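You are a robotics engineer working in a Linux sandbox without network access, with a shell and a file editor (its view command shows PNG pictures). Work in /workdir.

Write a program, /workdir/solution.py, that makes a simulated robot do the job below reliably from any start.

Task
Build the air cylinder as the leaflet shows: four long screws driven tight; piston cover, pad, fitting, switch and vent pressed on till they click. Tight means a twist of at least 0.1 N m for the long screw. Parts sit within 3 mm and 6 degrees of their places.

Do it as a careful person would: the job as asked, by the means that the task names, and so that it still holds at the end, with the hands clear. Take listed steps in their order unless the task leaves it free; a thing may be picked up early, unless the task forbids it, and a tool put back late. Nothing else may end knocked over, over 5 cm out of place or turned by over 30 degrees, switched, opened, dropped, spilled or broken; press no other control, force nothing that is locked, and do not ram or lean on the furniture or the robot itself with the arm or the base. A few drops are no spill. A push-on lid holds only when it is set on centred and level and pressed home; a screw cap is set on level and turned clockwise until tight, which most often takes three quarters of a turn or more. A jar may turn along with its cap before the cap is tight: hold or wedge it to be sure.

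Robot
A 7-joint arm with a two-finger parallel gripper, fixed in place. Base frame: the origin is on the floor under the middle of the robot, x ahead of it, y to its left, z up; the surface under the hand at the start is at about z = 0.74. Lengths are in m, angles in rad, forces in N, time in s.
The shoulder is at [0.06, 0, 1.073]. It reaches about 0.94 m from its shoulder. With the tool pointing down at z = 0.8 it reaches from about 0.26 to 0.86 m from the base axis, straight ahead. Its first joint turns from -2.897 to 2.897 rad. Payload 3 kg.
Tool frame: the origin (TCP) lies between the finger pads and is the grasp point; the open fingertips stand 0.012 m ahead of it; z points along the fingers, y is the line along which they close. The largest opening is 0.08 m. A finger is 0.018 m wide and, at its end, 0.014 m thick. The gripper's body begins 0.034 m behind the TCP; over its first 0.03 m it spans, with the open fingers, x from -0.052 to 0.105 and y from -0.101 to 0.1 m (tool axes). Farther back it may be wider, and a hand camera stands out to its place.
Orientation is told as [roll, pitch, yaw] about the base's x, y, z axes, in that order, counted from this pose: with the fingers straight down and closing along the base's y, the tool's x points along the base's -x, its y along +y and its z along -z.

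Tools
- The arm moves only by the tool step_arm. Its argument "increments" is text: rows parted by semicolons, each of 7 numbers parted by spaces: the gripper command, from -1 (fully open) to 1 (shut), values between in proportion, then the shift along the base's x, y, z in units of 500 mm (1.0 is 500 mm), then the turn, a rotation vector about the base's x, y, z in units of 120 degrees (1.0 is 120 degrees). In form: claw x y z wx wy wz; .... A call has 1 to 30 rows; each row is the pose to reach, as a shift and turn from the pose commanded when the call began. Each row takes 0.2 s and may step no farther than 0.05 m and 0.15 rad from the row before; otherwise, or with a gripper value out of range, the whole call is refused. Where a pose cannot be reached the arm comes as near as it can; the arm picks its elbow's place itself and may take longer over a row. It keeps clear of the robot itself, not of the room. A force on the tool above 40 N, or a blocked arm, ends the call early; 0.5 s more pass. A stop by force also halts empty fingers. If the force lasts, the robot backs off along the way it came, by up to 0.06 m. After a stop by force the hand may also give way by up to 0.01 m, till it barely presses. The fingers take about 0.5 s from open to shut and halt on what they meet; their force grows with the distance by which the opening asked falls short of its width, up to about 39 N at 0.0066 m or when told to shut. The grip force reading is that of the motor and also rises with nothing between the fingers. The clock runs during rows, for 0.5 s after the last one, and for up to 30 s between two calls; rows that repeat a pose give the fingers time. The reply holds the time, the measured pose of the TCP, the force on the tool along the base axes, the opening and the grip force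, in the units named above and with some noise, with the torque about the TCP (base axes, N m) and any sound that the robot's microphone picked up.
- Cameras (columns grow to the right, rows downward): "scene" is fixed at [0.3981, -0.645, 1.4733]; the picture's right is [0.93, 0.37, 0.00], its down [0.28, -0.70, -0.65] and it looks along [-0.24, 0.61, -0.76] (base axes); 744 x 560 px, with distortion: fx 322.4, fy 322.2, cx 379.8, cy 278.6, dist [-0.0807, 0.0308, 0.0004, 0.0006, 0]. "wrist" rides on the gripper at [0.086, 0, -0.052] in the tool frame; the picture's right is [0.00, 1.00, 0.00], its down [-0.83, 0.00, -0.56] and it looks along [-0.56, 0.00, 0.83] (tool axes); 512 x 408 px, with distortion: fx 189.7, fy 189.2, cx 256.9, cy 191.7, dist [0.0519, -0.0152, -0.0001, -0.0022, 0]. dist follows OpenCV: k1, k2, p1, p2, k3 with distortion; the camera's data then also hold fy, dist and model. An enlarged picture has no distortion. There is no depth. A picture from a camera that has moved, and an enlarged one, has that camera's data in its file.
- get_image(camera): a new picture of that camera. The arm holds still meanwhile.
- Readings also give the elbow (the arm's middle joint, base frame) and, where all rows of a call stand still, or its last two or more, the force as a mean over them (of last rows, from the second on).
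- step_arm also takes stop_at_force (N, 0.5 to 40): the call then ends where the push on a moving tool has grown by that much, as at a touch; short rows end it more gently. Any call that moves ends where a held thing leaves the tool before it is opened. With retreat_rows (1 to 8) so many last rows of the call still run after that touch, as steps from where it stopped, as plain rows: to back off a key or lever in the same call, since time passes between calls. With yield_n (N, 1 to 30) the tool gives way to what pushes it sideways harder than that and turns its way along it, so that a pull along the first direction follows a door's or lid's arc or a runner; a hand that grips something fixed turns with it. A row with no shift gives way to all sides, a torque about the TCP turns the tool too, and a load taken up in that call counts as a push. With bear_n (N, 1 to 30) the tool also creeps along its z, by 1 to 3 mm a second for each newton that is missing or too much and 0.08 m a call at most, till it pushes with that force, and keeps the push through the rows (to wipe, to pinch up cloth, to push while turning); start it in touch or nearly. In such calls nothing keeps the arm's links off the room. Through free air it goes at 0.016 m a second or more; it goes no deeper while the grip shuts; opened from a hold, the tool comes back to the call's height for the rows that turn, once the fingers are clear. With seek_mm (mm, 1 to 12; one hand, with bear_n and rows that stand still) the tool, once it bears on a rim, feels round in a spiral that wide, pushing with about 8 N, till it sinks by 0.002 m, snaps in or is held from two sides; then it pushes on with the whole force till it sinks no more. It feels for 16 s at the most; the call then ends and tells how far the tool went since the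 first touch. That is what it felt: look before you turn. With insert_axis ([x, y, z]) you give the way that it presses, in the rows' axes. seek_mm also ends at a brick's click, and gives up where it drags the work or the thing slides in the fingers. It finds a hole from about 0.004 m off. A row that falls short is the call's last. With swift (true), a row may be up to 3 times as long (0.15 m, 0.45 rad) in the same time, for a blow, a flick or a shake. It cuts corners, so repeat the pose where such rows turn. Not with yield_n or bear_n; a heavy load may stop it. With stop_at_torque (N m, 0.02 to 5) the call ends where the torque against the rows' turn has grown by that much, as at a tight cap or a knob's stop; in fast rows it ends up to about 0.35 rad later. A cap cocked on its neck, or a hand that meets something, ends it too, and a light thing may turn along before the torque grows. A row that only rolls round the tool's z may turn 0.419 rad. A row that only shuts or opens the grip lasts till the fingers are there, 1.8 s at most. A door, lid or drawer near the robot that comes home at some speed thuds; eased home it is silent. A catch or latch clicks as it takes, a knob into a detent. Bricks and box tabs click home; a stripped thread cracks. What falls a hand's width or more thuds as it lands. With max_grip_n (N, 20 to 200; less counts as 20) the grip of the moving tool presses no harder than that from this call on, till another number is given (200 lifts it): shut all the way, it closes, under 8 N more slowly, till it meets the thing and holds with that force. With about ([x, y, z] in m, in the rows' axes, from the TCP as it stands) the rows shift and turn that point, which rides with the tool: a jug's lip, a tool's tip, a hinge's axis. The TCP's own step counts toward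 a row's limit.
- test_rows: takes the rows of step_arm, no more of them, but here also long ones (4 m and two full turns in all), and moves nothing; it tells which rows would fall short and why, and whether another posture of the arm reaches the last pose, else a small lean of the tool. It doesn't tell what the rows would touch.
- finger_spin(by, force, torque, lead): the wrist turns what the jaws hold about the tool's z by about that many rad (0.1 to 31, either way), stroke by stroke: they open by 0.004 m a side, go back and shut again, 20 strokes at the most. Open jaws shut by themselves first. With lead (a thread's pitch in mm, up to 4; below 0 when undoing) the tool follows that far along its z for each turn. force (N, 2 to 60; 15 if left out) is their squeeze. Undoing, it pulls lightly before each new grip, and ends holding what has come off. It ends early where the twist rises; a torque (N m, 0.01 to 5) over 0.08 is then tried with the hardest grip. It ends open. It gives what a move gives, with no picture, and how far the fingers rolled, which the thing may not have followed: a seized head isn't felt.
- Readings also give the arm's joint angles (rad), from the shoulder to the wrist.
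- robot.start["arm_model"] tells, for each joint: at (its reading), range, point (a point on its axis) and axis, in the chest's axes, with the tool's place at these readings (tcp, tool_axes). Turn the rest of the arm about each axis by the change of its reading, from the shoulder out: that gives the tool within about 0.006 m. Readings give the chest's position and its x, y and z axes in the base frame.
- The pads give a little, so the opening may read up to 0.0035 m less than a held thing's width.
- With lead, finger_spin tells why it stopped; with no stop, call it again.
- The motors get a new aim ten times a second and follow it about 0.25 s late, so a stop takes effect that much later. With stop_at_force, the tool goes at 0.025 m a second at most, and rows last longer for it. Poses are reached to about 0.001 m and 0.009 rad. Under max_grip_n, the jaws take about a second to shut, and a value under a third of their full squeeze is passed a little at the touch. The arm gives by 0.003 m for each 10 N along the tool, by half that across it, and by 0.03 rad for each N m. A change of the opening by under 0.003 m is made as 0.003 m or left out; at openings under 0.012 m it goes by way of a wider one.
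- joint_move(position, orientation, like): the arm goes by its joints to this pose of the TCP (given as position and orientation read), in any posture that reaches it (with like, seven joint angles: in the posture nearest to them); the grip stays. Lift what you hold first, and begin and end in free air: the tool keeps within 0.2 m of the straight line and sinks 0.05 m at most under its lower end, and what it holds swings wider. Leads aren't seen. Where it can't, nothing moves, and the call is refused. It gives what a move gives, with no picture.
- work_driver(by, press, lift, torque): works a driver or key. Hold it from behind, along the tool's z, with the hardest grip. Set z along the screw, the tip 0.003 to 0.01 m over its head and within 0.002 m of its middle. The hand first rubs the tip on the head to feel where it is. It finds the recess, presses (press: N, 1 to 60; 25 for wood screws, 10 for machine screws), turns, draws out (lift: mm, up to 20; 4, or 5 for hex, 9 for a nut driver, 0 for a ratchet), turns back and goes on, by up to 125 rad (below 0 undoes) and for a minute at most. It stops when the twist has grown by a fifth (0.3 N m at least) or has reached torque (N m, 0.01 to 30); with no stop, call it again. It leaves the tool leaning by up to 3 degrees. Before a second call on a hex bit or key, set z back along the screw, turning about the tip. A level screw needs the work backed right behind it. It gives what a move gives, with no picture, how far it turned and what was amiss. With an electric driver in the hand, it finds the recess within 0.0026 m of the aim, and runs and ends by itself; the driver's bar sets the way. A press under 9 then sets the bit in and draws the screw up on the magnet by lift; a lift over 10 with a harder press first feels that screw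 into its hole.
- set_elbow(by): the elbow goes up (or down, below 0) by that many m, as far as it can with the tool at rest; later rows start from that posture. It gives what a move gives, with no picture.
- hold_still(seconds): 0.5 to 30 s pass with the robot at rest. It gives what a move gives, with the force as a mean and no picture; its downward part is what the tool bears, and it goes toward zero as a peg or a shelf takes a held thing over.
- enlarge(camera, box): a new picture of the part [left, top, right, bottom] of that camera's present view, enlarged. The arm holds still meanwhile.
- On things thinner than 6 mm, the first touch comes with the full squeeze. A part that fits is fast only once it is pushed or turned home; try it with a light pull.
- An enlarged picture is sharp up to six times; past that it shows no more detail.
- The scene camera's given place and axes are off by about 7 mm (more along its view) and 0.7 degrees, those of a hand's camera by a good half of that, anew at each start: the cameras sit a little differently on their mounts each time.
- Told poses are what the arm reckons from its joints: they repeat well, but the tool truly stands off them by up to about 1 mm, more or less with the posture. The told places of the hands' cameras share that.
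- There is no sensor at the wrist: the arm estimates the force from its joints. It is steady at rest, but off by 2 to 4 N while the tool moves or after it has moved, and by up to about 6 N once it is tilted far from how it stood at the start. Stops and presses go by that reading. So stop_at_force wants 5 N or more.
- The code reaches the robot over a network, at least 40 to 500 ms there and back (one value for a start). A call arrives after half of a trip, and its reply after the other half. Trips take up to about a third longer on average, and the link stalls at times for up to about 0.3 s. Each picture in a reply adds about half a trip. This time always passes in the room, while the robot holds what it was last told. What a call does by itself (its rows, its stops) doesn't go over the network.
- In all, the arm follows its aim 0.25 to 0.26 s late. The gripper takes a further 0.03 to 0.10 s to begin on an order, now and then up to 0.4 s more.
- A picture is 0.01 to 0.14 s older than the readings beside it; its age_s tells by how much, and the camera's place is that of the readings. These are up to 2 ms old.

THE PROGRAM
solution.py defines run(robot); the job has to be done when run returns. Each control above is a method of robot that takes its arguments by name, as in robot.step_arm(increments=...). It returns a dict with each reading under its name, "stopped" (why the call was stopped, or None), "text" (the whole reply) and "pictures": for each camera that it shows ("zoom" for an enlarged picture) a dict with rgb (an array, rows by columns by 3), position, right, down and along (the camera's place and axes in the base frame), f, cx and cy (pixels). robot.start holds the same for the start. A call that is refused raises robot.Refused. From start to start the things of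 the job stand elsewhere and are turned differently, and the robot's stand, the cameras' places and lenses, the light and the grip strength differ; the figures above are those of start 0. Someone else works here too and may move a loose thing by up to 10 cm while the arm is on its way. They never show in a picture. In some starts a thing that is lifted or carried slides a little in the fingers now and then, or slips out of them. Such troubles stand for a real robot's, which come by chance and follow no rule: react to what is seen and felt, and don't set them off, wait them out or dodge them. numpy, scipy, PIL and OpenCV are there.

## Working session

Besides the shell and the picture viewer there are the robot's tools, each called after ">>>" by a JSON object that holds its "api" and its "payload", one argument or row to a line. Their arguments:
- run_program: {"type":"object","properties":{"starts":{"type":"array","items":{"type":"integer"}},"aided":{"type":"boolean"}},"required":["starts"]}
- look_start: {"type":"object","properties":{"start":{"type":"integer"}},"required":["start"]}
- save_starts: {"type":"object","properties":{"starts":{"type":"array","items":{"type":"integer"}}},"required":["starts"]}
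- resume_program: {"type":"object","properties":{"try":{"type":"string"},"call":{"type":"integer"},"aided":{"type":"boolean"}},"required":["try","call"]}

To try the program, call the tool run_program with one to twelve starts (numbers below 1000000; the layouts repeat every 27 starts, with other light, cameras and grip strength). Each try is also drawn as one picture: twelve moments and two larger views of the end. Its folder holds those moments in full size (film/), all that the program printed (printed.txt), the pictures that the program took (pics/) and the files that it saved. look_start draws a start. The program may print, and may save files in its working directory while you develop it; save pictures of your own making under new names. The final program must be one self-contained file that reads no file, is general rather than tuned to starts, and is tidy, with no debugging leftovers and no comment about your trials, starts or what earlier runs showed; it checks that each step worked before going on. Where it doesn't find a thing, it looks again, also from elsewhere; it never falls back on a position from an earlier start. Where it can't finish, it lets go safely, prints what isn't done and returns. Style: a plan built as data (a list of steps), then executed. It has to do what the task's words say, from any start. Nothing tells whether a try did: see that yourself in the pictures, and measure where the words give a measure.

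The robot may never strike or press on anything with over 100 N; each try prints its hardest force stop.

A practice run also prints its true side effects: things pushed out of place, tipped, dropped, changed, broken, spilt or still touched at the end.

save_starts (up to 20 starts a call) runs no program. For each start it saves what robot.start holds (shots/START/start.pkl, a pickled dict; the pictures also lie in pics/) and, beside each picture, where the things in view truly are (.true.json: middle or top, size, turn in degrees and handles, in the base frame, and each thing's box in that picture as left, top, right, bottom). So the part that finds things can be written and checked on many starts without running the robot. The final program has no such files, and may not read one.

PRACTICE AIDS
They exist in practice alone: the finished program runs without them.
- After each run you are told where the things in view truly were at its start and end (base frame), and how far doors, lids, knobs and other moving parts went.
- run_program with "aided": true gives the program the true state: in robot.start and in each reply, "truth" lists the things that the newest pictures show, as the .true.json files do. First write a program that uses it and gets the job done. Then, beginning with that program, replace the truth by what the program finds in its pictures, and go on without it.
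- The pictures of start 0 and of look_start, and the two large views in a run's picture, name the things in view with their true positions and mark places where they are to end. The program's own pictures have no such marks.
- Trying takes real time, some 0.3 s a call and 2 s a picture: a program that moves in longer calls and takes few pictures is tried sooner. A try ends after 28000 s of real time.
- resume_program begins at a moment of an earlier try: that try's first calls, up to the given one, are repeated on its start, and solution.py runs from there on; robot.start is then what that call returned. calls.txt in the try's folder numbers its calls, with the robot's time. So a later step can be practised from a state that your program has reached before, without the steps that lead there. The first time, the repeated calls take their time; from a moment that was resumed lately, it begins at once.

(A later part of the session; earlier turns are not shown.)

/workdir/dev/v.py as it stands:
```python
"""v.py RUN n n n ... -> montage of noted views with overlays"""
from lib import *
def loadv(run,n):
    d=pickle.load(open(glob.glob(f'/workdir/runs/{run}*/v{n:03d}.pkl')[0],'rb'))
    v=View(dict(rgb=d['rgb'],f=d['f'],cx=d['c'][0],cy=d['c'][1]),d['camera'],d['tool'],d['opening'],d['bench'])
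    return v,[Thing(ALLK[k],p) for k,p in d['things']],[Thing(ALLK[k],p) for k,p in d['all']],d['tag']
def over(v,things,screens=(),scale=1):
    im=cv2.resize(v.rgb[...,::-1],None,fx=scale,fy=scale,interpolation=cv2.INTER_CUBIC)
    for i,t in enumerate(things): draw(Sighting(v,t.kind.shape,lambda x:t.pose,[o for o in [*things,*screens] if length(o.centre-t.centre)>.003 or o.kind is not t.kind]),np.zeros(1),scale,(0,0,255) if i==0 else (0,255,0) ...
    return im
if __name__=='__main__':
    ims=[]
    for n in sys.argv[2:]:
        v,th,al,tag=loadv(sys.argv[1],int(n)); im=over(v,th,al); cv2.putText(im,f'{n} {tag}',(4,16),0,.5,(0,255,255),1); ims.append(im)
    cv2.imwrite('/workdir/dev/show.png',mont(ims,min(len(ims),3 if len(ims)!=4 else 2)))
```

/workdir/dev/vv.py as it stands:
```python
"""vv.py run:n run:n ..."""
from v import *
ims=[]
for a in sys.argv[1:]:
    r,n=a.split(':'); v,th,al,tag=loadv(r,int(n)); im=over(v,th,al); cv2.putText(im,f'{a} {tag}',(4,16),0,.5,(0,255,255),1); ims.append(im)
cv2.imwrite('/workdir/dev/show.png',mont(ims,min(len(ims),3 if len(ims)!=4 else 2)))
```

```bash
cd /workdir; cat dev/src/70_survey.py; grep -n "STATE 16" -A60 runs/034_start185/log.txt | cut -c1-200 | head -75
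```

```text
# ---------------------------------------------------------------- surveying the bench

class Surveyor:
    """Keeps the list of things on the bench in step with what the camera shows."""
    LEAST_SCORE = 0.13              # below this a thing isn't where it was
    FAIR_SCORE = 0.22               # enough for a thing that is found in a close view
    SURE_SCORE = 0.32

    def __init__(self, pilot, camera):
        self.pilot, self.camera, self.things = pilot, camera, pilot.things
        self.fixture = None
        self.built = []             # the fixture and what has been put on it
        self.fallen = set()         # the kinds of which a thing may have fallen over
        self.outline = None         # of the bench

    def loose(self, *kinds):
        """The things that can be taken: those of some kinds, or else all."""
        return [thing for thing in self.things
                if (thing.kind in kinds if kinds else thing.kind.grips) and thing not in self.built]

    def inside(self, spots):
        """How far spots lie within the bench's outline."""
        return np.array([cv2.pointPolygonTest(self.outline, tuple(spot[:2]), True) for spot in spots])

    def others(self, thing):
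        return [other for other in self.things if other is not thing]

    def look_from(self, place, points, yaw):
        """A view of the points from a place, or from as near to it as the arm gets."""
        chain, target = self.pilot.chain, np.mean(points, 0)
        home = flat(chain.shoulder) + 0.48 * unit(flat(place - chain.shoulder)) + UP * place[2]
        for share in np.linspace(0, 1, 6):
            tool = self.camera.facing(place + share * (home - place), target, yaw)
            postures = chain.postures(tool)
            if postures and chain.strain(postures[0]) < 1.5:
                self.pilot.travel(tool, postures[0])
                return self.camera.look(points)
        raise Trouble("the camera cannot get there")

    def find_fixture(self):
        """Looks down from above, and goes on toward the side where more of the bench shows."""
        shoulder = self.pilot.chain.shoulder
        yaw = heading(self.pilot.arm.tool[:3, 3] - shoulder)
        for stride in (0.6, 0.5, 0.4, 0.35, 0.3, 0.25):
            middle = pose(flat(shoulder) + UP * BENCH_Z, turn(UP * yaw)) @ pose([0.55, 0, 0])
            corners = apply(middle, [[x, y, 0] for x in (-0.24, 0.24) for y in (-0.36, 0.36)])
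            view = self.look_from(apply(middle, [-0.02, 0, 0.52]), corners, yaw)
            sweep = Sweep([view], middle, (0.42, 0.5))
            for score, thing in findings(FIXTURE, sweep)[:1]:
                if score > 0.3 and view.shows(thing.skin).mean() > 0.6:
                    return thing
            right, left = np.array_split(sweep.layer("bench", 0), 2)
            yaw += stride if left.sum() > right.sum() else -stride
        raise Trouble("the fixture is not to be seen")

    def whole_bench(self):
        """The middle of the stretch to be searched, and its reach to either side."""
        return self.fixture.pose @ pose([0, 0.05, 0]), (0.72, 0.36)

    def overviews(self, height=0.5, depth=0.0):
        """Views of the whole bench, from a row of places above it."""
        frame = self.fixture.pose
        views, row = [], np.linspace(-0.48, 0.48, 6)
        for k, x in enumerate(row if apply(inverse(frame), self.pilot.arm.tool[:3, 3])[0] < 0 else row[::-1]):
            corners = apply(frame, [[0.85 * x + dx, y, 0] for dx in (-0.3, 0.3) for y in (-0.22, 0.36)])
            place = apply(frame, [x, depth + (0.06 if k % 2 else -0.08), height])
            views.append(self.look_from(place, corners, heading(frame[:3, 1])))
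        return views

    def calibrate(self):
        """Finds the fixture and, from several sides of it, how the camera sits. Returns overviews."""
        self.fixture = self.find_fixture()
        centre, corners = self.fixture.centre, self.fixture.skin[::20]
        out = unit(flat(centre - self.pilot.chain.shoulder))
        close = [self.look_from(centre + UP * 0.31 - out * back, corners, heading(out) + yaw)
                 for back, yaw in [(0.0, 100 * DEG), (0.16, 10 * DEG), (0.02, -80 * DEG)]]
        wide = self.overviews()
        sightings = []
        for view in close + wide:
            if view.shows(self.fixture.skin).mean() > 0.9:
                seen, support = measure(self.fixture, [view], [8 * MM, 8 * MM, 5 * MM, 0.01, 0.01, 0.02])
                sightings += [(view, seen)] if support > 0.4 else []
        if len(sightings) < 3:
            raise Trouble("the fixture is not seen well enough to calibrate the camera")
        self.fixture = self.camera.calibrate(sightings)
        for view in wide:
            view.camera = view.camera @ self.camera.error
        return wide

    def closer_views(self, spot, reach, height):
        """Two views of the bench about a spot, from its left and its right."""
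        out = unit(flat(spot - self.pilot.chain.shoulder))
        frame = pose(flat(spot) + UP * BENCH_Z, turn(UP * heading(out)))
        corners = apply(frame, [[x, y, 0] for x in (-reach, reach) for y in (-reach, reach)])
        return [self.look_from(apply(frame, [0, side * 0.25 * height, height]), corners, heading(out))
                for side in (-1, 1)]

    def leads(self, missing, sweep):
        """Spots for a closer look while kinds are missing: where they fit best, then where their paints show."""
        for kind in dict.fromkeys(missing):
            fits = findings(kind, sweep)[:1] if kind in missing else []
            yield from (flat(thing.centre) + UP * BENCH_Z for score, thing in fits if score > self.LEAST_SCORE)
        yield from sweep.spots(missing, 3 + len(missing))

    def pick_out(self, kinds, views, middle, reach):
        """Adds the things of the listed kinds that the views show, with a closer look where
        they leave doubt. Returns the kinds that are still missing."""
        missing = list(kinds)

        def add(found):
            for thing in found:
                missing.remove(thing.kind)
                self.things.append(thing)
                self.things.extend(contents(thing, views) if thing.kind in FURNITURE else [])

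        add(identify(missing, views, middle, reach, self.things, self.fallen, self.SURE_SCORE))
        for spot in self.leads(missing, Sweep(views, middle, reach, self.things, self.fallen)) if missing else []:
            close = self.closer_views(spot, 0.13, 0.34)
            add(identify(missing, close, pose(spot), (0.17, 0.17), self.things, self.fallen, self.FAIR_SCORE))
            if not missing:
                break
        return missing

    def search_bench(self, kinds, views=None):
        """Searches the whole bench, from new places each time. Returns the kinds that are still missing."""
        for height, depth in [(0.5, 0.0), (0.44, 0.14), (0.44, -0.08)]:
            if kinds:
                views = views or self.overviews(height, depth)
                kinds = self.pick_out(kinds, views, *self.whole_bench())
                views = None
        return kinds

    def search_near(self, kinds, spot):
        spot = flat(spot) + UP * BENCH_Z
        self.pick_out(kinds, self.closer_views(spot, 0.2, 0.42), pose(spot), (0.25, 0.25))

    def survey(self):
        views = self.overviews() if self.built else self.calibrate()
        self.things[:], self.built = [self.fixture], [self.fixture]
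        self.outline = Sweep(views, *self.whole_bench()).outline()[:, :2].astype(np.float32)
        missing = self.search_bench(list(FURNITURE), views)
        if missing:
            raise Trouble(f"the {missing[0].name} is not to be seen")
        self.search_bench(LOOSE, views)

    def find_again(self, thing, views, spread):
        """A thing as the views show it, with its score: where it was or, if that fits clearly better, nearby."""
        others = self.others(thing)
        score, seen = verified(thing, views, spread, others)
        if score < 0.28:
            sweep = Sweep(views, pose(flat(thing.centre) + UP * BENCH_Z), (0.16, 0.16), others, self.fallen)
            for finding in findings(thing.kind, sweep, 2)[:1]:
                NOTE("  nearby", thing.kind.name, here=score, there=finding[0], shift=(finding[1].centre - thing.centre) / MM)
                if finding[0] > max(self.FAIR_SCORE, score + 0.08):
                    return finding
        return score, seen

    def confirm(self, things, views, spread):
        """Measures things anew in some views, and searches for those that aren't there any more."""
        gone = []
        for thing in things:
            score, seen = self.find_again(thing, views, spread)
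            NOTE("  confirm", thing.kind.name, score=score, shift=(seen.centre - thing.centre) / MM, view=views[-1] if len(views) > 1 or score < 0.15 else None, things=[seen])
            if score > self.LEAST_SCORE:
                thing.pose = seen.pose
            else:
                gone.append(thing)
        for thing in gone:
            self.things.remove(thing)
        if gone:
            self.search_near([thing.kind for thing in gone], gone[0].centre)
        for thing in gone:
            for found in self.loose(thing.kind):
                if length(found.centre - thing.centre) < 5 * MM:
                    thing.pose, self.things[self.things.index(found)] = found.pose, thing

    def pinpoint(self, thing, earlier, close):
        """Measures a thing in a close view and, if it has not moved since, in an earlier one."""
        spread = np.maximum(resting_spread(thing.kind, 1.5 * MM), MM)
        stayed = verified(thing, [close], spread, self.others(thing))[0] > self.LEAST_SCORE
        self.confirm([thing], [earlier, close] if stayed else [close], spread)

    def revisit(self, thing):
        """Takes a closer look at a thing and at the loose ones about it, and gives it up if it stays doubtful."""
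        near = [other for other in self.loose() if other.distance(thing.centre) < 0.08]
        views, spread = self.closer_views(thing.centre, 0.16, 0.36), [3 * MM, 3 * MM, MM, 0.03, 0.03, 0.06]
        self.confirm(near, views, spread)
        if thing in self.things and verified(thing, views, spread, self.others(thing))[0] < self.SURE_SCORE:
            self.things.remove(thing)

    def review(self, view):
        """Brings the loose things that a view shows well up to date."""
        shown = [thing for thing in self.loose() if view.shows(
            thing.skin[thing.skin[:, 2] > thing.centre[2]], in_line(self.others(thing), thing, view)).mean() > 0.7]
        self.confirm(shown, [view], [2 * MM, 2 * MM, 0.3 * MM, 0.01, 0.01, 0.03])
228: 448.6 == STATE 16 call 260 real 873: put the front cap in its place
229- 448.6 rehearsed front cap cost=[0.76 0.09]
230- 448.6 plan front cap cost=[0.76 0.09] fall=2.50 tilt=[30.00 30.00]
231- 452.4   confirm front cap score=0.37 shift=[-0.25 -0.33 0.00]
232- 454.6   confirm front cap score=0.36 shift=[1.11 0.08 0.50] #47
233- 459.6 grip front cap short=-0.85 opening=57.60 width=57.60
234- 463.9    joint_move: stopped=the held thing left the tool; the commanded pose is now the  F=[-4.70 -1.10 2.80] heard=thud
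235- 463.9 TROUBLE the front cap has gone astray 
236- 468.6   found front cap score=0.54 at=[330.77 316.27 752.41]
237- 468.6 making room for front cap 
238- 468.6 Transfer front cap cost=1.44 opening=71.60 tilt=35.00
239- 489.2   confirm front cap score=0.49 shift=[-0.11 -0.93 0.00]
240- 491.6   confirm front cap score=0.55 shift=[-0.84 0.31 0.43] #48
241- 497.1 grip front cap short=-0.04 opening=58.00 width=57.60
242- 498.7    step_arm: stopped=stopped in row 4: the held thing left the tool; the commande F=[-0.10 -3.10 -0.90] 
243- 498.7 TROUBLE the front cap has gone astray 
244- 505.2   found front cap score=0.50 at=[328.87 315.82 754.02]
245- 505.2 making room for front cap 
246- 505.2 Transfer front cap cost=1.64 opening=71.60 tilt=34.48
247- 538.5   confirm front cap score=0.53 shift=[-0.67 -0.53 -0.01]
248- 540.8   confirm front cap score=0.52 shift=[0.01 0.02 -0.46] #49
249- 546.3 grip front cap short=1.05 opening=58.10 width=57.60
250- 560.6   confirm front cap score=0.41 shift=[-2.94 -1.32 1.02]
251- 560.6 rehearsed front cap cost=[1.22 2.46]
252- 560.6 plan front cap cost=[1.22 2.46] fall=0.00 tilt=[39.19 -50.00]
253- 569.7   nearby front cap here=0.22 there=0.59 shift=[-3.74 -2.58 1.70]
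254- 569.7   confirm front cap score=0.59 shift=[-3.74 -2.58 1.70]
255- 573.0   confirm front cap score=0.43 shift=[-0.77 -0.16 0.15] #50
256- 578.8 grip front cap short=0.14 opening=58.00 width=57.60
257- 595.1   holds fits=[0.43 0.41 0.44 0.61 0.43 0.39]
258- 595.1 aim support=0.61 moved=[1.66 -0.08 4.70] turned=0.69 shift=[0.33 0.58 0.78] #51
259- 598.2   holds fits=[0.43 0.58 0.61 0.58 0.44 0.51]
260- 598.2 aim support=0.61 moved=[-3.30 0.04 2.45] turned=6.64 shift=[0.53 0.17 0.87] #52
261- 601.8    step_arm: stopped=stopped in row 3: the force on the tool changed by as much a F=[-1.80 -1.40 -0.70] 
262- 603.1    step_arm: stopped=stopped in row 2: the force on the tool changed by as much a F=[-2.70 -2.00 2.80] 
263- 603.1 lowered short=5.30 fall=0.00 force=[-2.70 -2.00 2.80]
264- 605.9   holds fits=[0.47 0.73 0.71 0.68 0.53 0.74]
265- 605.9 aim support=0.74 moved=[-9.14 0.11 -3.16] turned=17.16 shift=[0.42 0.11 0.33] #53
266- 605.9 TROUBLE there is no clear way for the arm 
267- 617.0    joint_move: stopped=the held thing left the tool; the commanded pose is now the  F=[-4.70 -3.10 3.20] heard=thud
268- 617.0 TROUBLE the front cap has gone astray 
269- 619.2    joint_move: stopped=None F=[-0.10 -1.60 0.90] heard=thud, thud
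270- 708.7   found front cap score=0.23 at=[677.22 211.57 787.35]
271- 708.7 making room for front cap 
272- 708.7 Transfer front cap cost=4.95 opening=63.60 tilt=2.67
273- 729.6   confirm long screw score=0.55 shift=[-0.22 0.09 -0.01]
274- 729.6   confirm long screw score=0.41 shift=[-0.07 0.11 -0.01]
275- 729.6   confirm long screw score=0.47 shift=[0.20 0.04 -0.00]
276- 729.6   nearby front cap here=0.05 there=0.13 shift=[-2.10 15.88 -35.04]
277- 729.6   confirm front cap score=0.05 shift=[-0.49 -0.68 -0.00] #54
278- 793.2   found front cap score=0.26 at=[668.67 219.36 785.70]
279- 793.2 TROUBLE things about the front cap are not where they were 
280- 793.2 rehearsed front cap cost=NONE
281- 801.3   confirm long screw score=0.35 shift=[0.23 0.52 -0.17] #55
282- 801.3   confirm long screw score=0.37 shift=[0.04 -0.11 -0.26] #56
283- 801.3   confirm long screw score=0.34 shift=[-0.30 -0.56 -0.19] #57
284- 801.3   confirm long screw score=0.37 shift=[-0.17 -0.54 -0.24] #58
285- 801.3   nearby electric driver here=0.18 there=0.10 shift=[-1.65 -39.20 -0.43]
286- 801.3   confirm electric driver score=0.18 shift=[0.07 0.39 -0.20] #59
287- 801.3   nearby front cap here=0.11 there=0.15 shift=[64.29 16.84 -0.69]
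288- 801.3   confirm front cap score=0.11 shift=[2.13 -3.64 0.19] #60
```

```bash
cd /workdir/dev; export OMP_NUM_THREADS=1 OPENBLAS_NUM_THREADS=1; python3 vv.py 034_start185:47 034_start185:48 034_start185:49 034_start185:50 034_start185:51 034_start185:53
```

```text
(no output)
```

View /workdir/dev/show.png

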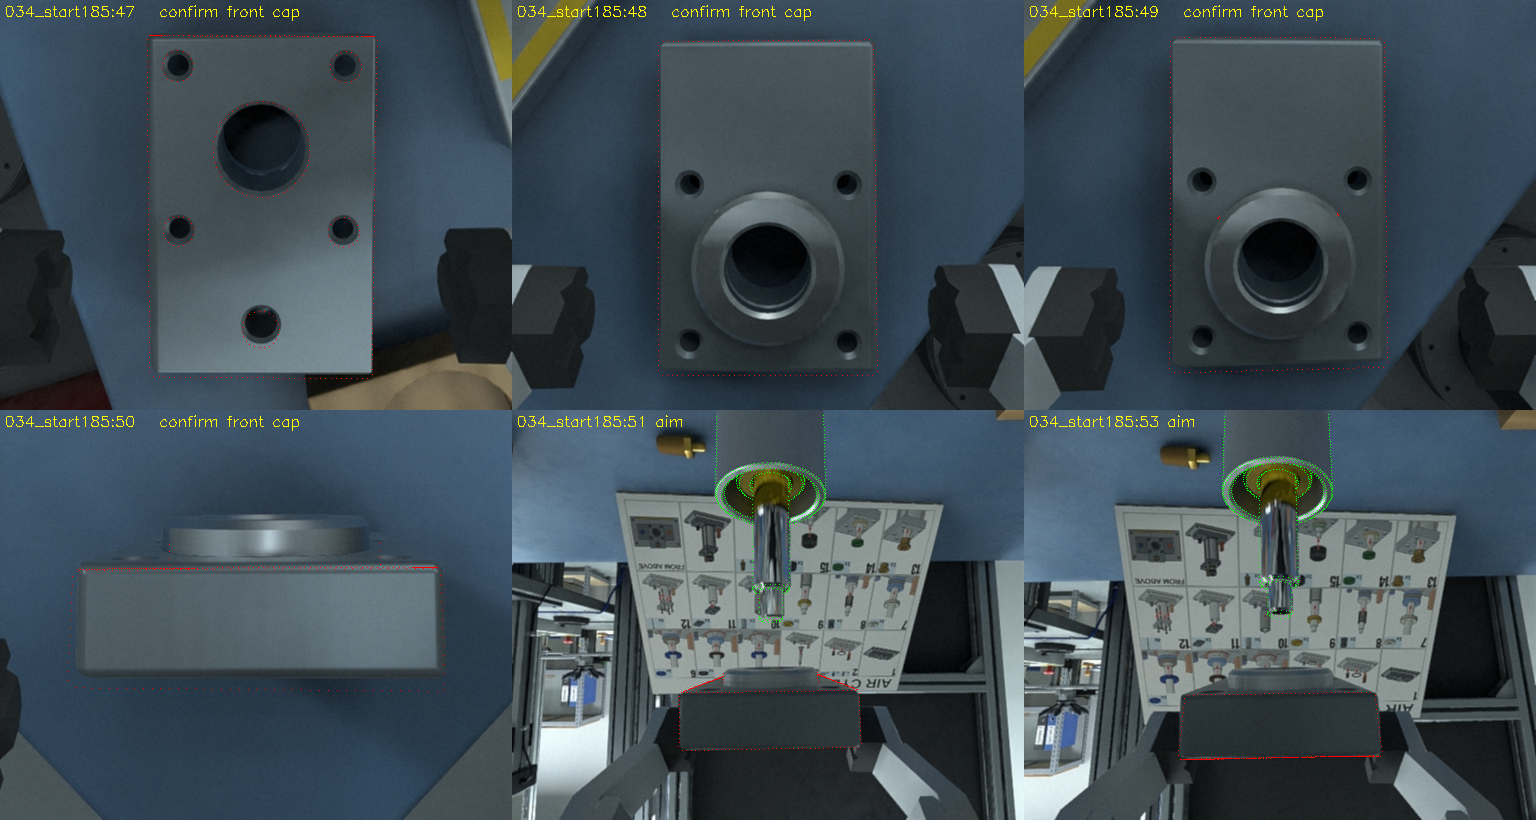

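```bash
cd /workdir; for r in runs/03[0-4]*; do grep -h "plan front cap\|grip front cap" -A0 $r/log.txt 2>/dev/null | sed "s|^|$(basename $r) |" | cut -c1-140; grep -h -A7 "grip front cap" $r/log.txt 2>/dev/null | grep "aim \|left the tool" | cut -c1-120; done | head -200
```

```text
030_start30  764.4 plan front cap cost=[3.34 0.73] fall=0.00 tilt=[-32.63 -30.00]
030_start30 --
030_start30  778.1 grip front cap short=-0.79 opening=57.80 width=57.60
 786.2 aim rank=1.00 support=[0.52 0.63 0.51] moved=[2.24 -0.27 2.15] turned=5.36 shift=[0.44 0.17 0.38] #80
 787.8 aim rank=0.00 support=[0.69 0.70 0.55] moved=[-0.29 0.03 0.23] turned=0.27 shift=[0.80 0.01 0.23] #81
 790.9 aim rank=0.00 support=[0.65 0.66 0.73] moved=[-0.46 0.00 0.44] turned=0.32 shift=[0.90 0.02 0.77] #82
030_start54  430.2 plan front cap cost=[0.02 1.61] fall=2.44 tilt=[-0.48 5.00]
030_start54 --
030_start54  439.4 grip front cap short=0.02 opening=57.70 width=57.60
 443.4 aim rank=0.00 support=[0.63 0.63 0.64] moved=[0.17 0.06 -1.26] turned=0.58 shift=[0.07 -0.30 -0.01] #48
 446.2 aim rank=0.00 support=[0.64 0.64 0.65] moved=[0.23 0.05 -1.29] turned=0.62 shift=[-0.33 -0.07 -0.21] #49
032_start125  539.9 plan front cap cost=[2.98 0.63] fall=0.00 tilt=[15.61 15.00]
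032_start125 --
032_start125  555.7 grip front cap short=-0.48 opening=57.60 width=57.60
 561.5 aim rank=2.00 support=[0.36 0.45 0.51] moved=[-1.41 -0.74 4.16] turned=2.41 shift=[-0.03 0.23 0.19] #51
 564.6 aim rank=0.00 support=[0.53 0.53 0.54] moved=[-0.05 -0.01 -0.01] turned=0.22 shift=[-0.13 -0.03 -0.63] #52
032_start31  566.9 grip front cap short=0.72 opening=57.70 width=57.60
032_start31 --
032_start31 1210.2 grip front cap short=0.79 opening=57.70 width=57.60
032_start31 --
032_start31 1883.9 grip front cap short=-0.07 opening=57.70 width=57.60
032_start31 --
032_start31 2541.8 grip front cap short=0.40 opening=57.70 width=57.60
032_start31 --
032_start31 3222.9 grip front cap short=-0.08 opening=57.70 width=57.60
032_start59  423.3 plan front cap cost=[0.77 0.66] fall=0.41 tilt=[15.00 14.99]
032_start59 --
032_start59  431.7 grip front cap short=0.17 opening=57.70 width=57.60
 435.9 aim rank=1.00 support=[0.51 0.55 0.58] moved=[-0.99 -0.50 4.40] turned=0.10 shift=[-0.06 -0.48 0.17] #51
 438.4 aim rank=0.00 support=[0.60 0.60 0.61] moved=[-0.24 0.01 0.36] turned=0.50 shift=[0.04 -0.23 -0.54] #52
032_start63   73.6 grip front cap short=-0.20 opening=57.80 width=57.60
032_start63 --
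032_start63  384.1 plan front cap cost=[0.97 0.02] fall=0.00 tilt=[20.00 20.00]
032_start63 --
032_start63  389.9 plan front cap cost=[1.10 0.02] fall=0.00 tilt=[18.31 20.00]
032_start63 --
032_start63  398.8 grip front cap short=0.00 opening=58.10 width=57.60
 408.7 aim rank=2.00 support=[0.45 0.44 0.54] moved=[1.30 0.25 -2.16] turned=2.03 shift=[-0.29 0.02 -0.19] #47
 411.4 aim rank=0.00 support=[0.57 0.57 0.58] moved=[-0.02 0.01 -0.06] turned=0.17 shift=[-0.05 0.34 -0.56] #48
032_start69  345.9 plan front cap cost=[0.98 0.06] fall=0.00 tilt=[35.00 35.01]
032_start69 --
032_start69  354.8 grip front cap short=-0.04 opening=57.70 width=57.60
 359.9 aim rank=0.00 support=[0.67 0.67 0.56] moved=[1.38 0.02 -0.45] turned=0.53 shift=[0.00 0.00 0.00] #46
 362.4 aim rank=0.00 support=[0.69 0.69 0.71] moved=[1.33 0.05 -0.40] turned=0.59 shift=[0.44 0.41 -0.33] #47
032_start97   81.5 grip front cap short=-0.52 opening=57.80 width=57.60
032_start97 --
032_start97  192.9 grip front cap short=-0.11 opening=57.80 width=57.60
033_start137  444.7 plan front cap cost=[1.14 0.03] fall=0.00 tilt=[30.00 30.00]
033_start137 --
033_start137  455.4 grip front cap short=-0.73 opening=57.80 width=57.60
 463.1 aim rank=0.00 support=0.58 moved=[2.03 -0.11 -3.19] turned=0.82 shift=[0.00 0.00 0.00] #49
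 465.9 aim rank=0.00 support=0.68 moved=[1.98 -0.06 -3.09] turned=0.83 shift=[0.25 -0.14 -0.51] #50
033_start139  502.9 plan front cap cost=[1.36 0.03] fall=0.73 tilt=[6.97 -0.01]
033_start139 --
033_start139  514.9 grip front cap short=-0.04 opening=57.70 width=57.60
 521.5 aim rank=0.00 support=0.49 moved=[-0.21 0.26 0.60] turned=0.29 shift=[-0.47 -0.19 -0.06] #50
 524.6 aim rank=0.00 support=0.54 moved=[-0.15 0.35 0.80] turned=0.49 shift=[-0.62 0.12 -0.82] #51
033_start142  457.4 plan front cap cost=[1.60 0.03] fall=0.00 tilt=[2.01 0.00]
033_start142 --
033_start142  472.4 grip front cap short=0.28 opening=57.80 width=57.60
 478.2 aim rank=0.00 support=0.39 moved=[0.21 -0.96 -0.06] turned=0.25 shift=[0.20 0.17 -0.20] #46
 481.7 aim rank=0.00 support=0.46 moved=[0.57 -1.08 0.07] turned=0.71 shift=[0.12 0.08 -0.33] #47
033_start145  427.0 plan front cap cost=[1.15 0.64] fall=0.00 tilt=[5.00 5.00]
033_start145 --
033_start145  434.9 grip front cap short=-0.11 opening=57.80 width=57.60
 438.8 aim rank=0.00 support=0.53 moved=[-0.61 0.33 0.19] turned=0.07 shift=[0.00 0.26 -0.19] #48
 441.6 aim rank=0.00 support=0.50 moved=[-0.53 0.31 0.24] turned=0.03 shift=[-0.02 0.00 -0.68] #49
033_start147  583.4 plan front cap cost=[0.76 1.58] fall=1.77 tilt=[5.00 4.99]
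033_start147 --
033_start147  594.6 grip front cap short=0.00 opening=57.60 width=57.60
 598.9 aim rank=0.00 support=0.53 moved=[0.09 0.04 0.33] turned=0.07 shift=[-0.07 0.24 0.00] #49
 602.2 aim rank=0.00 support=0.54 moved=[0.11 0.04 0.38] turned=0.12 shift=[-0.51 0.07 -0.22] #50
033_start150  375.4 plan front cap cost=[1.14 0.06] fall=0.00 tilt=[35.00 34.99]
033_start150 --
033_start150  384.7 grip front cap short=-0.24 opening=57.70 width=57.60
 389.9 aim rank=0.00 support=0.61 moved=[2.50 0.24 -1.39] turned=0.61 shift=[0.00 0.00 0.00] #46
 392.6 aim rank=0.00 support=0.68 moved=[2.42 0.26 -1.29] turned=0.48 shift=[0.48 -0.06 0.23] #47
033_start151   80.1 grip front cap short=-0.60 opening=57.80 width=57.60
033_start151 --
033_start151  205.3 grip front cap short=-0.13 opening=57.80 width=57.60
033_start151 --
033_start151  515.9 plan front cap cost=[3.76 0.76] fall=0.00 tilt=[-30.00 -30.00]
033_start151 --
033_start151  528.8 grip front cap short=0.32 opening=57.80 width=57.60
 536.8 aim rank=1.00 support=0.70 moved=[-0.43 0.01 5.38] turned=6.24 shift=[0.60 0.26 0.40] #50
 538.4 aim rank=0.00 support=0.75 moved=[-0.25 -0.03 0.09] turned=0.15 shift=[0.53 0.25 0.24] #51
 541.3 aim rank=0.00 support=0.75 moved=[-0.02 0.04 0.02] turned=0.07 shift=[0.49 0.80 0.97] #52
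033_start154  124.0 grip front cap short=0.35 opening=57.80 width=57.60
033_start154 --
033_start154  496.5 plan front cap cost=[0.19 0.65] fall=0.41 tilt=[15.00 15.00]
033_start154 --
033_start154  508.2 grip front cap short=-0.28 opening=57.70 width=57.60
 512.9 aim rank=1.00 support=0.49 moved=[-2.40 -0.20 4.35] turned=0.84 shift=[-0.23 0.39 -0.10] #48
 516.1 aim rank=0.00 support=0.55 moved=[-0.02 0.01 0.03] turned=0.10 shift=[-0.24 -0.18 -0.15] #49
033_start156  531.0 plan front cap cost=[1.71 0.78] fall=1.62 tilt=[-28.68 -24.99]
033_start156 --
033_start156  544.3 grip front cap short=0.57 opening=57.70 width=57.60
 551.4 aim rank=1.00 support=0.54 moved=[-2.24 -0.06 1.66] turned=1.76 shift=[0.07 -0.03 0.04] #48
 554.8 aim rank=0.00 support=0.60 moved=[-0.05 0.11 0.04] turned=0.20 shift=[0.06 0.61 0.39] #49
033_start157  101.7 grip front cap short=0.45 opening=57.70 width=57.60
034_start139  498.7 plan front cap cost=[1.36 0.03] fall=0.72 tilt=[7.09 -0.01]
034_start139 --
034_start139  511.6 grip front cap short=-0.32 opening=57.70 width=57.60
 518.3 aim support=0.49 moved=[-0.16 0.20 0.56] turned=0.50 shift=[-0.66 0.19 -0.08] #50
 521.6 aim support=0.51 moved=[0.05 0.27 0.58] turned=0.72 shift=[-0.51 -0.32 -0.73] #51
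034_start149  437.6 plan front cap cost=[1.10 0.62] fall=0.00 tilt=[19.42 10.01]
034_start149 --
034_start149  447.1 grip front cap short=-0.02 opening=57.60 width=57.60
 451.2 aim support=0.60 moved=[-0.66 -0.94 0.34] turned=0.36 shift=[0.13 -0.02 -0.27] #48
 454.4 aim support=0.59 moved=[-0.64 -0.97 0.37] turned=0.42 shift=[-0.06 0.05 -0.54] #49
034_start153  533.7 plan front cap cost=[3.24 1.79] fall=0.00 tilt=[32.54 30.01]
034_start153 --
034_start153  545.5 grip front cap short=-0.06 opening=57.70 width=57.60
 554.7 aim support=0.49 moved=[-1.22 -0.24 2.17] turned=2.04 shift=[-0.15 0.10 -0.05] #49
 558.0 aim support=0.61 moved=[-1.17 -0.24 2.16] turned=2.14 shift=[-0.43 0.18 -0.54] #50
034_start157  413.5 plan front cap cost=[0.71 1.59] fall=1.70 tilt=[-1.71 5.00]
034_start157 --
034_start157  423.9 grip front cap short=-0.15 opening=57.40 width=57.60
034_start157 --
034_start157  447.3 plan front cap cost=[1.51 1.89] fall=2.00 tilt=[21.78 25.00]
034_start157 --
034_start157  461.5 grip front cap short=-0.10 opening=57.70 width=57.60
034_start157 --
034_start157  539.5 grip front cap short=-0.61 opening=57.70 width=57.60
034_start157 --
034_start157  553.5 plan front cap cost=[0.61 2.16] fall=0.00 tilt=[-0.00 90.00]
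034_start157 --
034_start157  566.8 grip front cap short=0.73 opening=58.00 width=57.60
 427.4 aim support=0.39 moved=[-0.18 -0.22 3.62] turned=0.74 shift=[-0.76 -0.05 0.06] #47
 430.7 aim support=0.33 moved=[-3.15 -0.32 1.68] turned=4.26 shift=[-0.46 -0.41 -0.18] #48
 471.1 aim support=0.43 moved=[-0.18 0.62 1.87] turned=0.38 shift=[0.00 0.00 0.00] #52
 473.9 aim support=0.46 moved=[-0.25 0.71 2.08] turned=0.61 shift=[-0.55 0.75 -0.06] #53
 576.9 aim support=0.60 moved=[0.37 -0.15 0.48] turned=0.09 shift=[-0.98 -0.35 -0.09] #58
 579.9 aim support=0.61 moved=[0.35 -0.13 0.46] turned=0.12 shift=[-0.66 -0.28 -0.19] #59
034_start163  401.8 plan front cap cost=[0.32 0.62] fall=0.00 tilt=[5.00 4.99]
034_start163 --
034_start163  410.5 grip front cap short=-0.00 opening=57.60 width=57.60
 414.4 aim support=0.46 moved=[1.66 1.33 2.50] turned=0.38 shift=[-0.14 0.49 0.09] #47
 417.2 aim support=0.52 moved=[1.83 1.37 2.59] turned=0.27 shift=[-0.67 0.45 0.15] #48
034_start168  462.8 plan front cap cost=[0.82 0.72] fall=2.40 tilt=[14.21 10.01]
034_start168 --
034_start168  474.6 grip front cap short=-0.87 opening=57.80 width=57.60
 479.6 aim support=0.55 moved=[-0.92 -1.24 -0.02] turned=1.39 shift=[-0.23 0.06 -0.15] #47
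 483.3 aim support=0.62 moved=[-0.86 -1.30 -0.07] turned=1.45 shift=[-0.16 0.19 -0.51] #48
034_start170  385.2 plan front cap cost=[1.15 0.01] fall=0.00 tilt=[30.00 30.00]
034_start170 --
034_start170  396.6 grip front cap short=-0.67 opening=57.70 width=57.60
 402.5 aim support=0.71 moved=[0.23 0.27 0.42] turned=0.36 shift=[0.00 0.00 0.00] #46
 405.5 aim support=0.73 moved=[0.21 0.24 0.47] turned=0.51 shift=[-0.24 0.22 -0.16] #47
034_start173  625.0 plan front cap cost=[2.12 0.01] fall=0.00 tilt=[26.57 20.00]
034_start173 --
034_start173  638.5 grip front cap short=0.11 opening=57.80 width=57.60
 644.5 aim support=0.54 moved=[1.26 0.51 0.20] turned=0.46 shift=[0.00 0.00 0.00] #51
 648.2 aim support=0.59 moved=[1.21 0.49 0.39] turned=0.52 shift=[0.69 0.91 -0.27] #52
034_start175  459.1 plan front cap cost=[2.34 0.66] fall=0.14 tilt=[-15.00 -15.00]
034_start175 --
034_start175  475.0 grip front cap short=-0.08 opening=57.70 width=57.60
 486.6 aim support=0.62 moved=[-0.57 -0.27 0.80] turned=0.24 shift=[-0.15 0.60 0.40] #50
 489.6 aim support=0.56 moved=[-0.97 -0.21 1.03] turned=0.32 shift=[-0.24 0.64 0.06] #51
034_start185  448.6 plan front cap cost=[0.76 0.09] fall=2.50 tilt=[30.00 30.00]
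034_start185 --
034_start185  459.6 grip front cap short=-0.85 opening=57.60 width=57.60
034_start185 --
034_start185  497.1 grip front cap short=-0.04 opening=58.00 width=57.60
034_start185 --
034_start185  546.3 grip front cap short=1.05 opening=58.10 width=57.60
034_start185 --
034_start185  560.6 plan front cap cost=[1.22 2.46] fall=0.00 tilt=[39.19 -50.00]
034_start185 --
034_start185  578.8 grip front cap short=0.14 opening=58.00 width=57.60
 463.9    joint_move: stopped=the held thing left the tool; the commanded pose is now the  F=[-4.70 -1.10 2.80] heard=th
 498.7    step_arm: stopped=stopped in row 4: the held thing left the tool; the commande F=[-0.10 -3.10 -0.90] 
 595.1 aim support=0.61 moved=[1.66 -0.08 4.70] turned=0.69 shift=[0.33 0.58 0.78] #51
 598.2 aim support=0.61 moved=[-3.30 0.04 2.45] turned=6.64 shift=[0.53 0.17 0.87] #52
034_start186  472.9 plan front cap cost=[0.47 0.01] fall=0.00 tilt=[20.00 19.99]
034_start186 --
034_start186  484.4 grip front cap short=-0.03 opening=57.70 width=57.60
 488.7 aim support=0.64 moved=[-0.40 -0.03 1.68] turned=0.47 shift=[0.24 -0.06 -0.18] #48
 492.4 aim support=0.62 moved=[-0.39 -0.03 1.68] turned=0.47 shift=[0.08 -0.02 -0.31] #49
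034_start187  498.1 plan front cap cost=[0.63 1.58] fall=2.41 tilt=[-0.69 5.01]
034_start187 --
034_start187  509.4 grip front cap short=-0.34 opening=57.70 width=57.60
 513.6 aim support=0.59 moved=[-0.33 -0.20 -0.04] turned=1.16 shift=[-0.00 0.16 -0.11] #49
 517.1 aim support=0.63 moved=[-0.34 -0.20 -0.04] turned=1.38 shift=[-0.34 -0.21 -0.41] #50
```

```bash
cd /workdir; cat dev/src/20_shapes.py; grep -n "stopped=" runs/034_start186/log.txt | grep -v "changed by as much" | cut -c1-200; cat runs/034_start186/printed.txt | tail -8
```

```text
# ---------------------------------------------------------------- shapes

def box_crossing(points, way, half):
    """How far from the points lines along way enter and leave a box about the origin."""
    rate = 1 / np.where(np.abs(way) < 1e-9, 1e-9, way)
    middle, span = -points * rate, half * np.abs(rate)
    enter, leave = (middle - span).T, (middle + span).T
    return np.maximum(np.maximum(enter[0], enter[1]), enter[2]), np.minimum(np.minimum(leave[0], leave[1]), leave[2])


class Block:
    """A box between two corners, with rounded edges, in mm."""

    def __init__(self, paint, low, high, rounding=0.0):
        self.paint, self.rounding, self.lines = paint, rounding * MM, []
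        low, high = np.array(low) * MM, np.array(high) * MM
        self.centre, self.half = (low + high) / 2, np.abs(high - low) / 2

    def distance(self, points):
        q = np.abs(points - self.centre) - self.half
        return np.linalg.norm(np.maximum(q, 0), axis=-1) + np.minimum(q.max(-1), 0)

    def hides(self, points, way):
        enter, leave = box_crossing(points - self.centre, way, self.half - 0.3 * self.rounding - 0.1 * MM)
        return np.minimum(leave, 1) > np.maximum(enter, 0)

    def outline(self, eye):
        """The twelve edges, each where an eye sees it on its rounding."""
        lines, core = [], self.half - self.rounding
        for along, u, v in (np.roll(np.eye(3), k, 0) for k in range(3)):
            for out in (u + v, u - v, v - u, -u - v):
                middle = self.centre + core * out
                side = unit(u * ((eye - middle) @ v) - v * ((eye - middle) @ u))
                side *= np.sign(side @ out)
                way = side if (side * out >= 0).all() else unit(out)
                lines.append(middle + self.rounding * way + np.outer([-1, 1], core * along))
        return lines

    def skin(self):
        step = max(SKIN_STEP, length(self.half) / 25)
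        ticks = [np.linspace(-h, h, int(2 * h / step) + 2) for h in self.half]
        grid = np.stack(np.meshgrid(*ticks), -1).reshape(-1, 3)
        return self.centre + grid[(np.abs(grid) > self.half - 1e-9).any(1)]


class Lathe:
    """A turned body, from its outer and inner profiles: (radius, height) in mm."""

    def __init__(self, paint, outer, inner=(), edges=True):
        self.paint = paint
        self.outer = np.array(outer, float) * MM
        self.inner = np.array(inner, float).reshape(-1, 2) * MM
        low, high = self.outer[0, 1], self.outer[-1, 1]
        self.centre = UP * (low + high) / 2
        self.half = np.array([self.outer[:, 0].max(), self.outer[:, 0].max(), (high - low) / 2])
        self.bands = [(a, b) for a, b in zip(self.outer, self.outer[1:]) if b[1] > a[1]]
        self.lines = [circle(r / MM, z / MM) for r, z in [*self.outer, *self.inner] if edges]

    def distance(self, points):
        """The distance from the body with its bore filled."""
        r, z = np.hypot(points[..., 0], points[..., 1]), points[..., 2]
        gaps = []
        for a, b in self.bands:
            side, end = r - max(a[0], b[0]), np.maximum(a[1] - z, z - b[1])
            gaps.append(np.hypot(np.maximum(side, 0), np.maximum(end, 0))
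                        + np.minimum(np.maximum(side, end), 0))
        return np.min(gaps, 0)

    def contains(self, points):
        r, z = np.hypot(points[..., 0], points[..., 1]), points[..., 2]
        slack = 0.1 * MM
        inside = (z > self.outer[0, 1] + slack) & (z < self.outer[-1, 1] - slack)
        for dz in (-slack / 2, slack / 2):
            inside &= r < np.interp(z + dz, self.outer[:, 1], self.outer[:, 0]) - slack
            if len(self.inner):
                inside &= r > np.interp(z + dz, self.inner[:, 1], self.inner[:, 0]) + slack
        return inside

    def hides(self, points, way):
        enter, leave = box_crossing(points - self.centre, way, self.half)
        enter, leave = np.maximum(enter, 0), np.minimum(leave, 1)
        hidden = leave > enter
        steps = enter[hidden, None] + (leave - enter)[hidden, None] * np.linspace(0.05, 1, 32) ** 2
        hidden[hidden] = self.contains(points[hidden, None] + steps[..., None] * way[hidden, None]).any(1)
        return hidden

    def outline(self, eye):
        """The lines along which the body's sides turn away from an eye."""
        lines = []
        for a, b in self.bands:
            slope = (b[0] - a[0]) / (b[1] - a[1])
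            cos = (a[0] + slope * (eye[2] - a[1])) / (np.hypot(eye[0], eye[1]) + 1e-9)
            if abs(cos) < 1 and b[1] - a[1] > 2 * MM:
                for side in (-1, 1):
                    out = turn(UP * (heading(eye) + side * np.arccos(cos)))[:, 0]
                    lines.append(np.array([out * r + UP * z for r, z in (a, b)]))
        return lines

    def skin(self):
        bore = self.inner if len(self.inner) else self.outer[[0, -1]] * [0, 1]
        rim = np.vstack([bore[:1], self.outer, bore[::-1] if len(self.inner) else bore[1:]])
        rings = []
        for a, b in zip(rim, rim[1:]):
            for r, z in np.linspace(a, b, int(length(b - a) / SKIN_STEP) + 2)[:-1]:
                phi = np.linspace(0, 2 * np.pi, int(2 * np.pi * r / SKIN_STEP) + 2)[:-1]
                rings.append(np.stack([r * np.cos(phi), r * np.sin(phi), z + 0 * phi], 1))
        return np.vstack(rings)


class Coil(Lathe):
    """A wire spring with a closed turn at each end, in mm. Its outline is that of the wire, and it hides nothing."""

    def __init__(self, paint, radius, wire, height, turns):
        super().__init__(paint, [(radius + wire, 0), (radius + wire, height)],
                         [(radius - wire, 0), (radius - wire, height)], edges=False)
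        run = np.linspace(0, turns, 200)
        z = np.interp(run, [0, 1, turns - 1, turns], [wire, 3.2 * wire, height - 3.2 * wire, height - wire])
        self.path = MM * np.stack([radius * np.cos(2 * np.pi * run), radius * np.sin(2 * np.pi * run), z], 1)
        self.wire = wire * MM

    def hides(self, points, way):
        return np.zeros(len(points), bool)

    def outline(self, eye):
        side = self.wire * unit(np.cross(np.gradient(self.path, axis=0), eye - self.path))
        return [self.path + side, self.path - side]


class Nut(Lathe):
    """A hexagon with a flat toward x, from its width across the flats and its two heights, in mm."""

    def __init__(self, paint, flats, low, high):
        super().__init__(paint, [(flats / 2, low), (flats / 2, high)], edges=False)
        corners = [flats / 3 ** 0.5 * turn(UP * angle * DEG)[:, 0] for angle in range(30, 391, 60)]
        for a, b in zip(corners, corners[1:]):
            ends = MM * np.array([b + UP * low, a + UP * low, a + UP * high, b + UP * high])
            self.lines += [ends[:2], ends[1:3], ends[2:]]

    def outline(self, eye):
        return []

    def skin(self):
        return np.vstack([super().skin(), *self.lines[1::3]])


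def circle(radius, z, at=(0, 0)):
    phi = np.linspace(0, 2 * np.pi, 97)
    return MM * np.stack([at[0] + radius * np.cos(phi), at[1] + radius * np.sin(phi), z + 0 * phi], 1)


def rectangle(x0, y0, x1, y1, z):
    corners = MM * np.array([[x0, y0, z], [x1, y0, z], [x1, y1, z], [x0, y1, z]])
    return [corners[[i, (i + 1) % 4]] for i in range(4)]


def ring(paint, outer, inner, height, bevel=1.0, lead=1.0):
    ro, ri = outer / 2, inner / 2
    side = [(ro - bevel, 0), (ro, bevel), (ro, height - bevel), (ro - bevel, height)]
    bore = [(ri + lead, 0), (ri, lead), (ri, height - lead), (ri + lead, height)]
    return Lathe(paint, side if bevel else side[1:3], bore if lead else bore[1:3])


class Shape:
    """Solid bodies and further visible lines, in a thing's own frame."""

    def __init__(self, *solids, lines=()):
        self.solids = solids
        self.lines = [line for solid in solids for line in solid.lines] + list(lines)
        skins = [solid.skin() for solid in solids]
        self.skin = np.vstack(skins)
        self.paints = np.repeat([solid.paint for solid in solids], [len(skin) for skin in skins])
        self.centre = (self.skin.min(0) + self.skin.max(0)) / 2
        self.radius = float(np.linalg.norm(self.skin - self.centre, axis=1).max())

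    def distance(self, points):
        return np.min([solid.distance(points) for solid in self.solids], 0)

    def hides(self, points, eye):
        """Which points the shape hides from an eye, all in the shape's frame."""
        return np.any([solid.hides(points, eye - points) for solid in self.solids], 0)

    def edges(self, eye, step):
        """Points along the lines that an eye sees, and the lines' directions there."""
        points, ways = [], []
        for line in self.lines + [line for solid in self.solids for line in solid.outline(eye)]:
            run = np.r_[0, np.cumsum(np.linalg.norm(np.diff(line, axis=0), axis=1))]
            count = max(2, round(run[-1] / step))
            at = (np.arange(count) + 0.5) / count * run[-1]
            points.append(np.stack([np.interp(at, run, line[:, k]) for k in range(3)], 1))
            ways.append(unit(np.diff(line, axis=0))[np.searchsorted(run, at) - 1])
        points, ways = np.vstack(points), np.vstack(ways)
        seen = ~self.hides(points, eye)
        return points[seen], ways[seen]


48: 100.2    step_arm: stopped=stopped in row 4: the force on the tool passed its limit at  F=[-0.80 1.10 -0.10] 
103: 201.2    step_arm: stopped=None F=[-5.50 -5.20 26.20] heard=snap
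128: 240.6    step_arm: stopped=None F=[-3.70 -3.90 20.00] heard=snap
157: 291.6    step_arm: stopped=None F=[-0.40 0.00 1.50] heard=thud
183: 341.4    step_arm: stopped=None F=[0.30 0.00 0.40] heard=thud
202: 380.7    step_arm: stopped=None F=[-4.00 -2.70 25.70] heard=snap
325: 649.0    step_arm: stopped=stopped in row 8: it sank and bears again, or is held from t F=[0.40 -0.30 -1.10] the tool went since the first touch=[0.0005, 0.0021, -0.0071] heard=click
334: 668.7    step_arm: stopped=stopped in row 8: it sank and bears again, or is held from t F=[-0.60 0.30 -1.70] the tool went since the first touch=[0.0006, 0.001, -0.007]
335: 671.2    step_arm: stopped=None F=[-2.40 -1.50 16.10] heard=click
344: 699.5    step_arm: stopped=stopped in row 8: it sank and bears again, or is held from t F=[-0.70 1.20 -1.40] the tool went since the first touch=[0.0038, -0.0013, -0.0069] heard=click
352: 729.6    step_arm: stopped=None F=[1.00 0.40 6.60] the tool went since the first touch=[-0.0001, 0.0001, -0.006]
353: 732.0    step_arm: stopped=None F=[0.50 -0.60 14.40] heard=click
402: 841.9    step_arm: stopped=stopped in row 8: it sank and bears again, or is held from t F=[0.10 0.30 2.70] the tool went since the first touch=[0.0024, 0.0027, -0.0107]
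411: 852.7    step_arm: stopped=None F=[-4.40 -2.30 23.00] heard=snap
430: 903.3    step_arm: stopped=None F=[-3.10 -2.60 15.80] heard=snap
real 1668 s {'joint_move': [63.0, 187.0], 'enlarge': [129.0, 168.0], 'step_arm': [321.0, 866.0]} cpu 151
```

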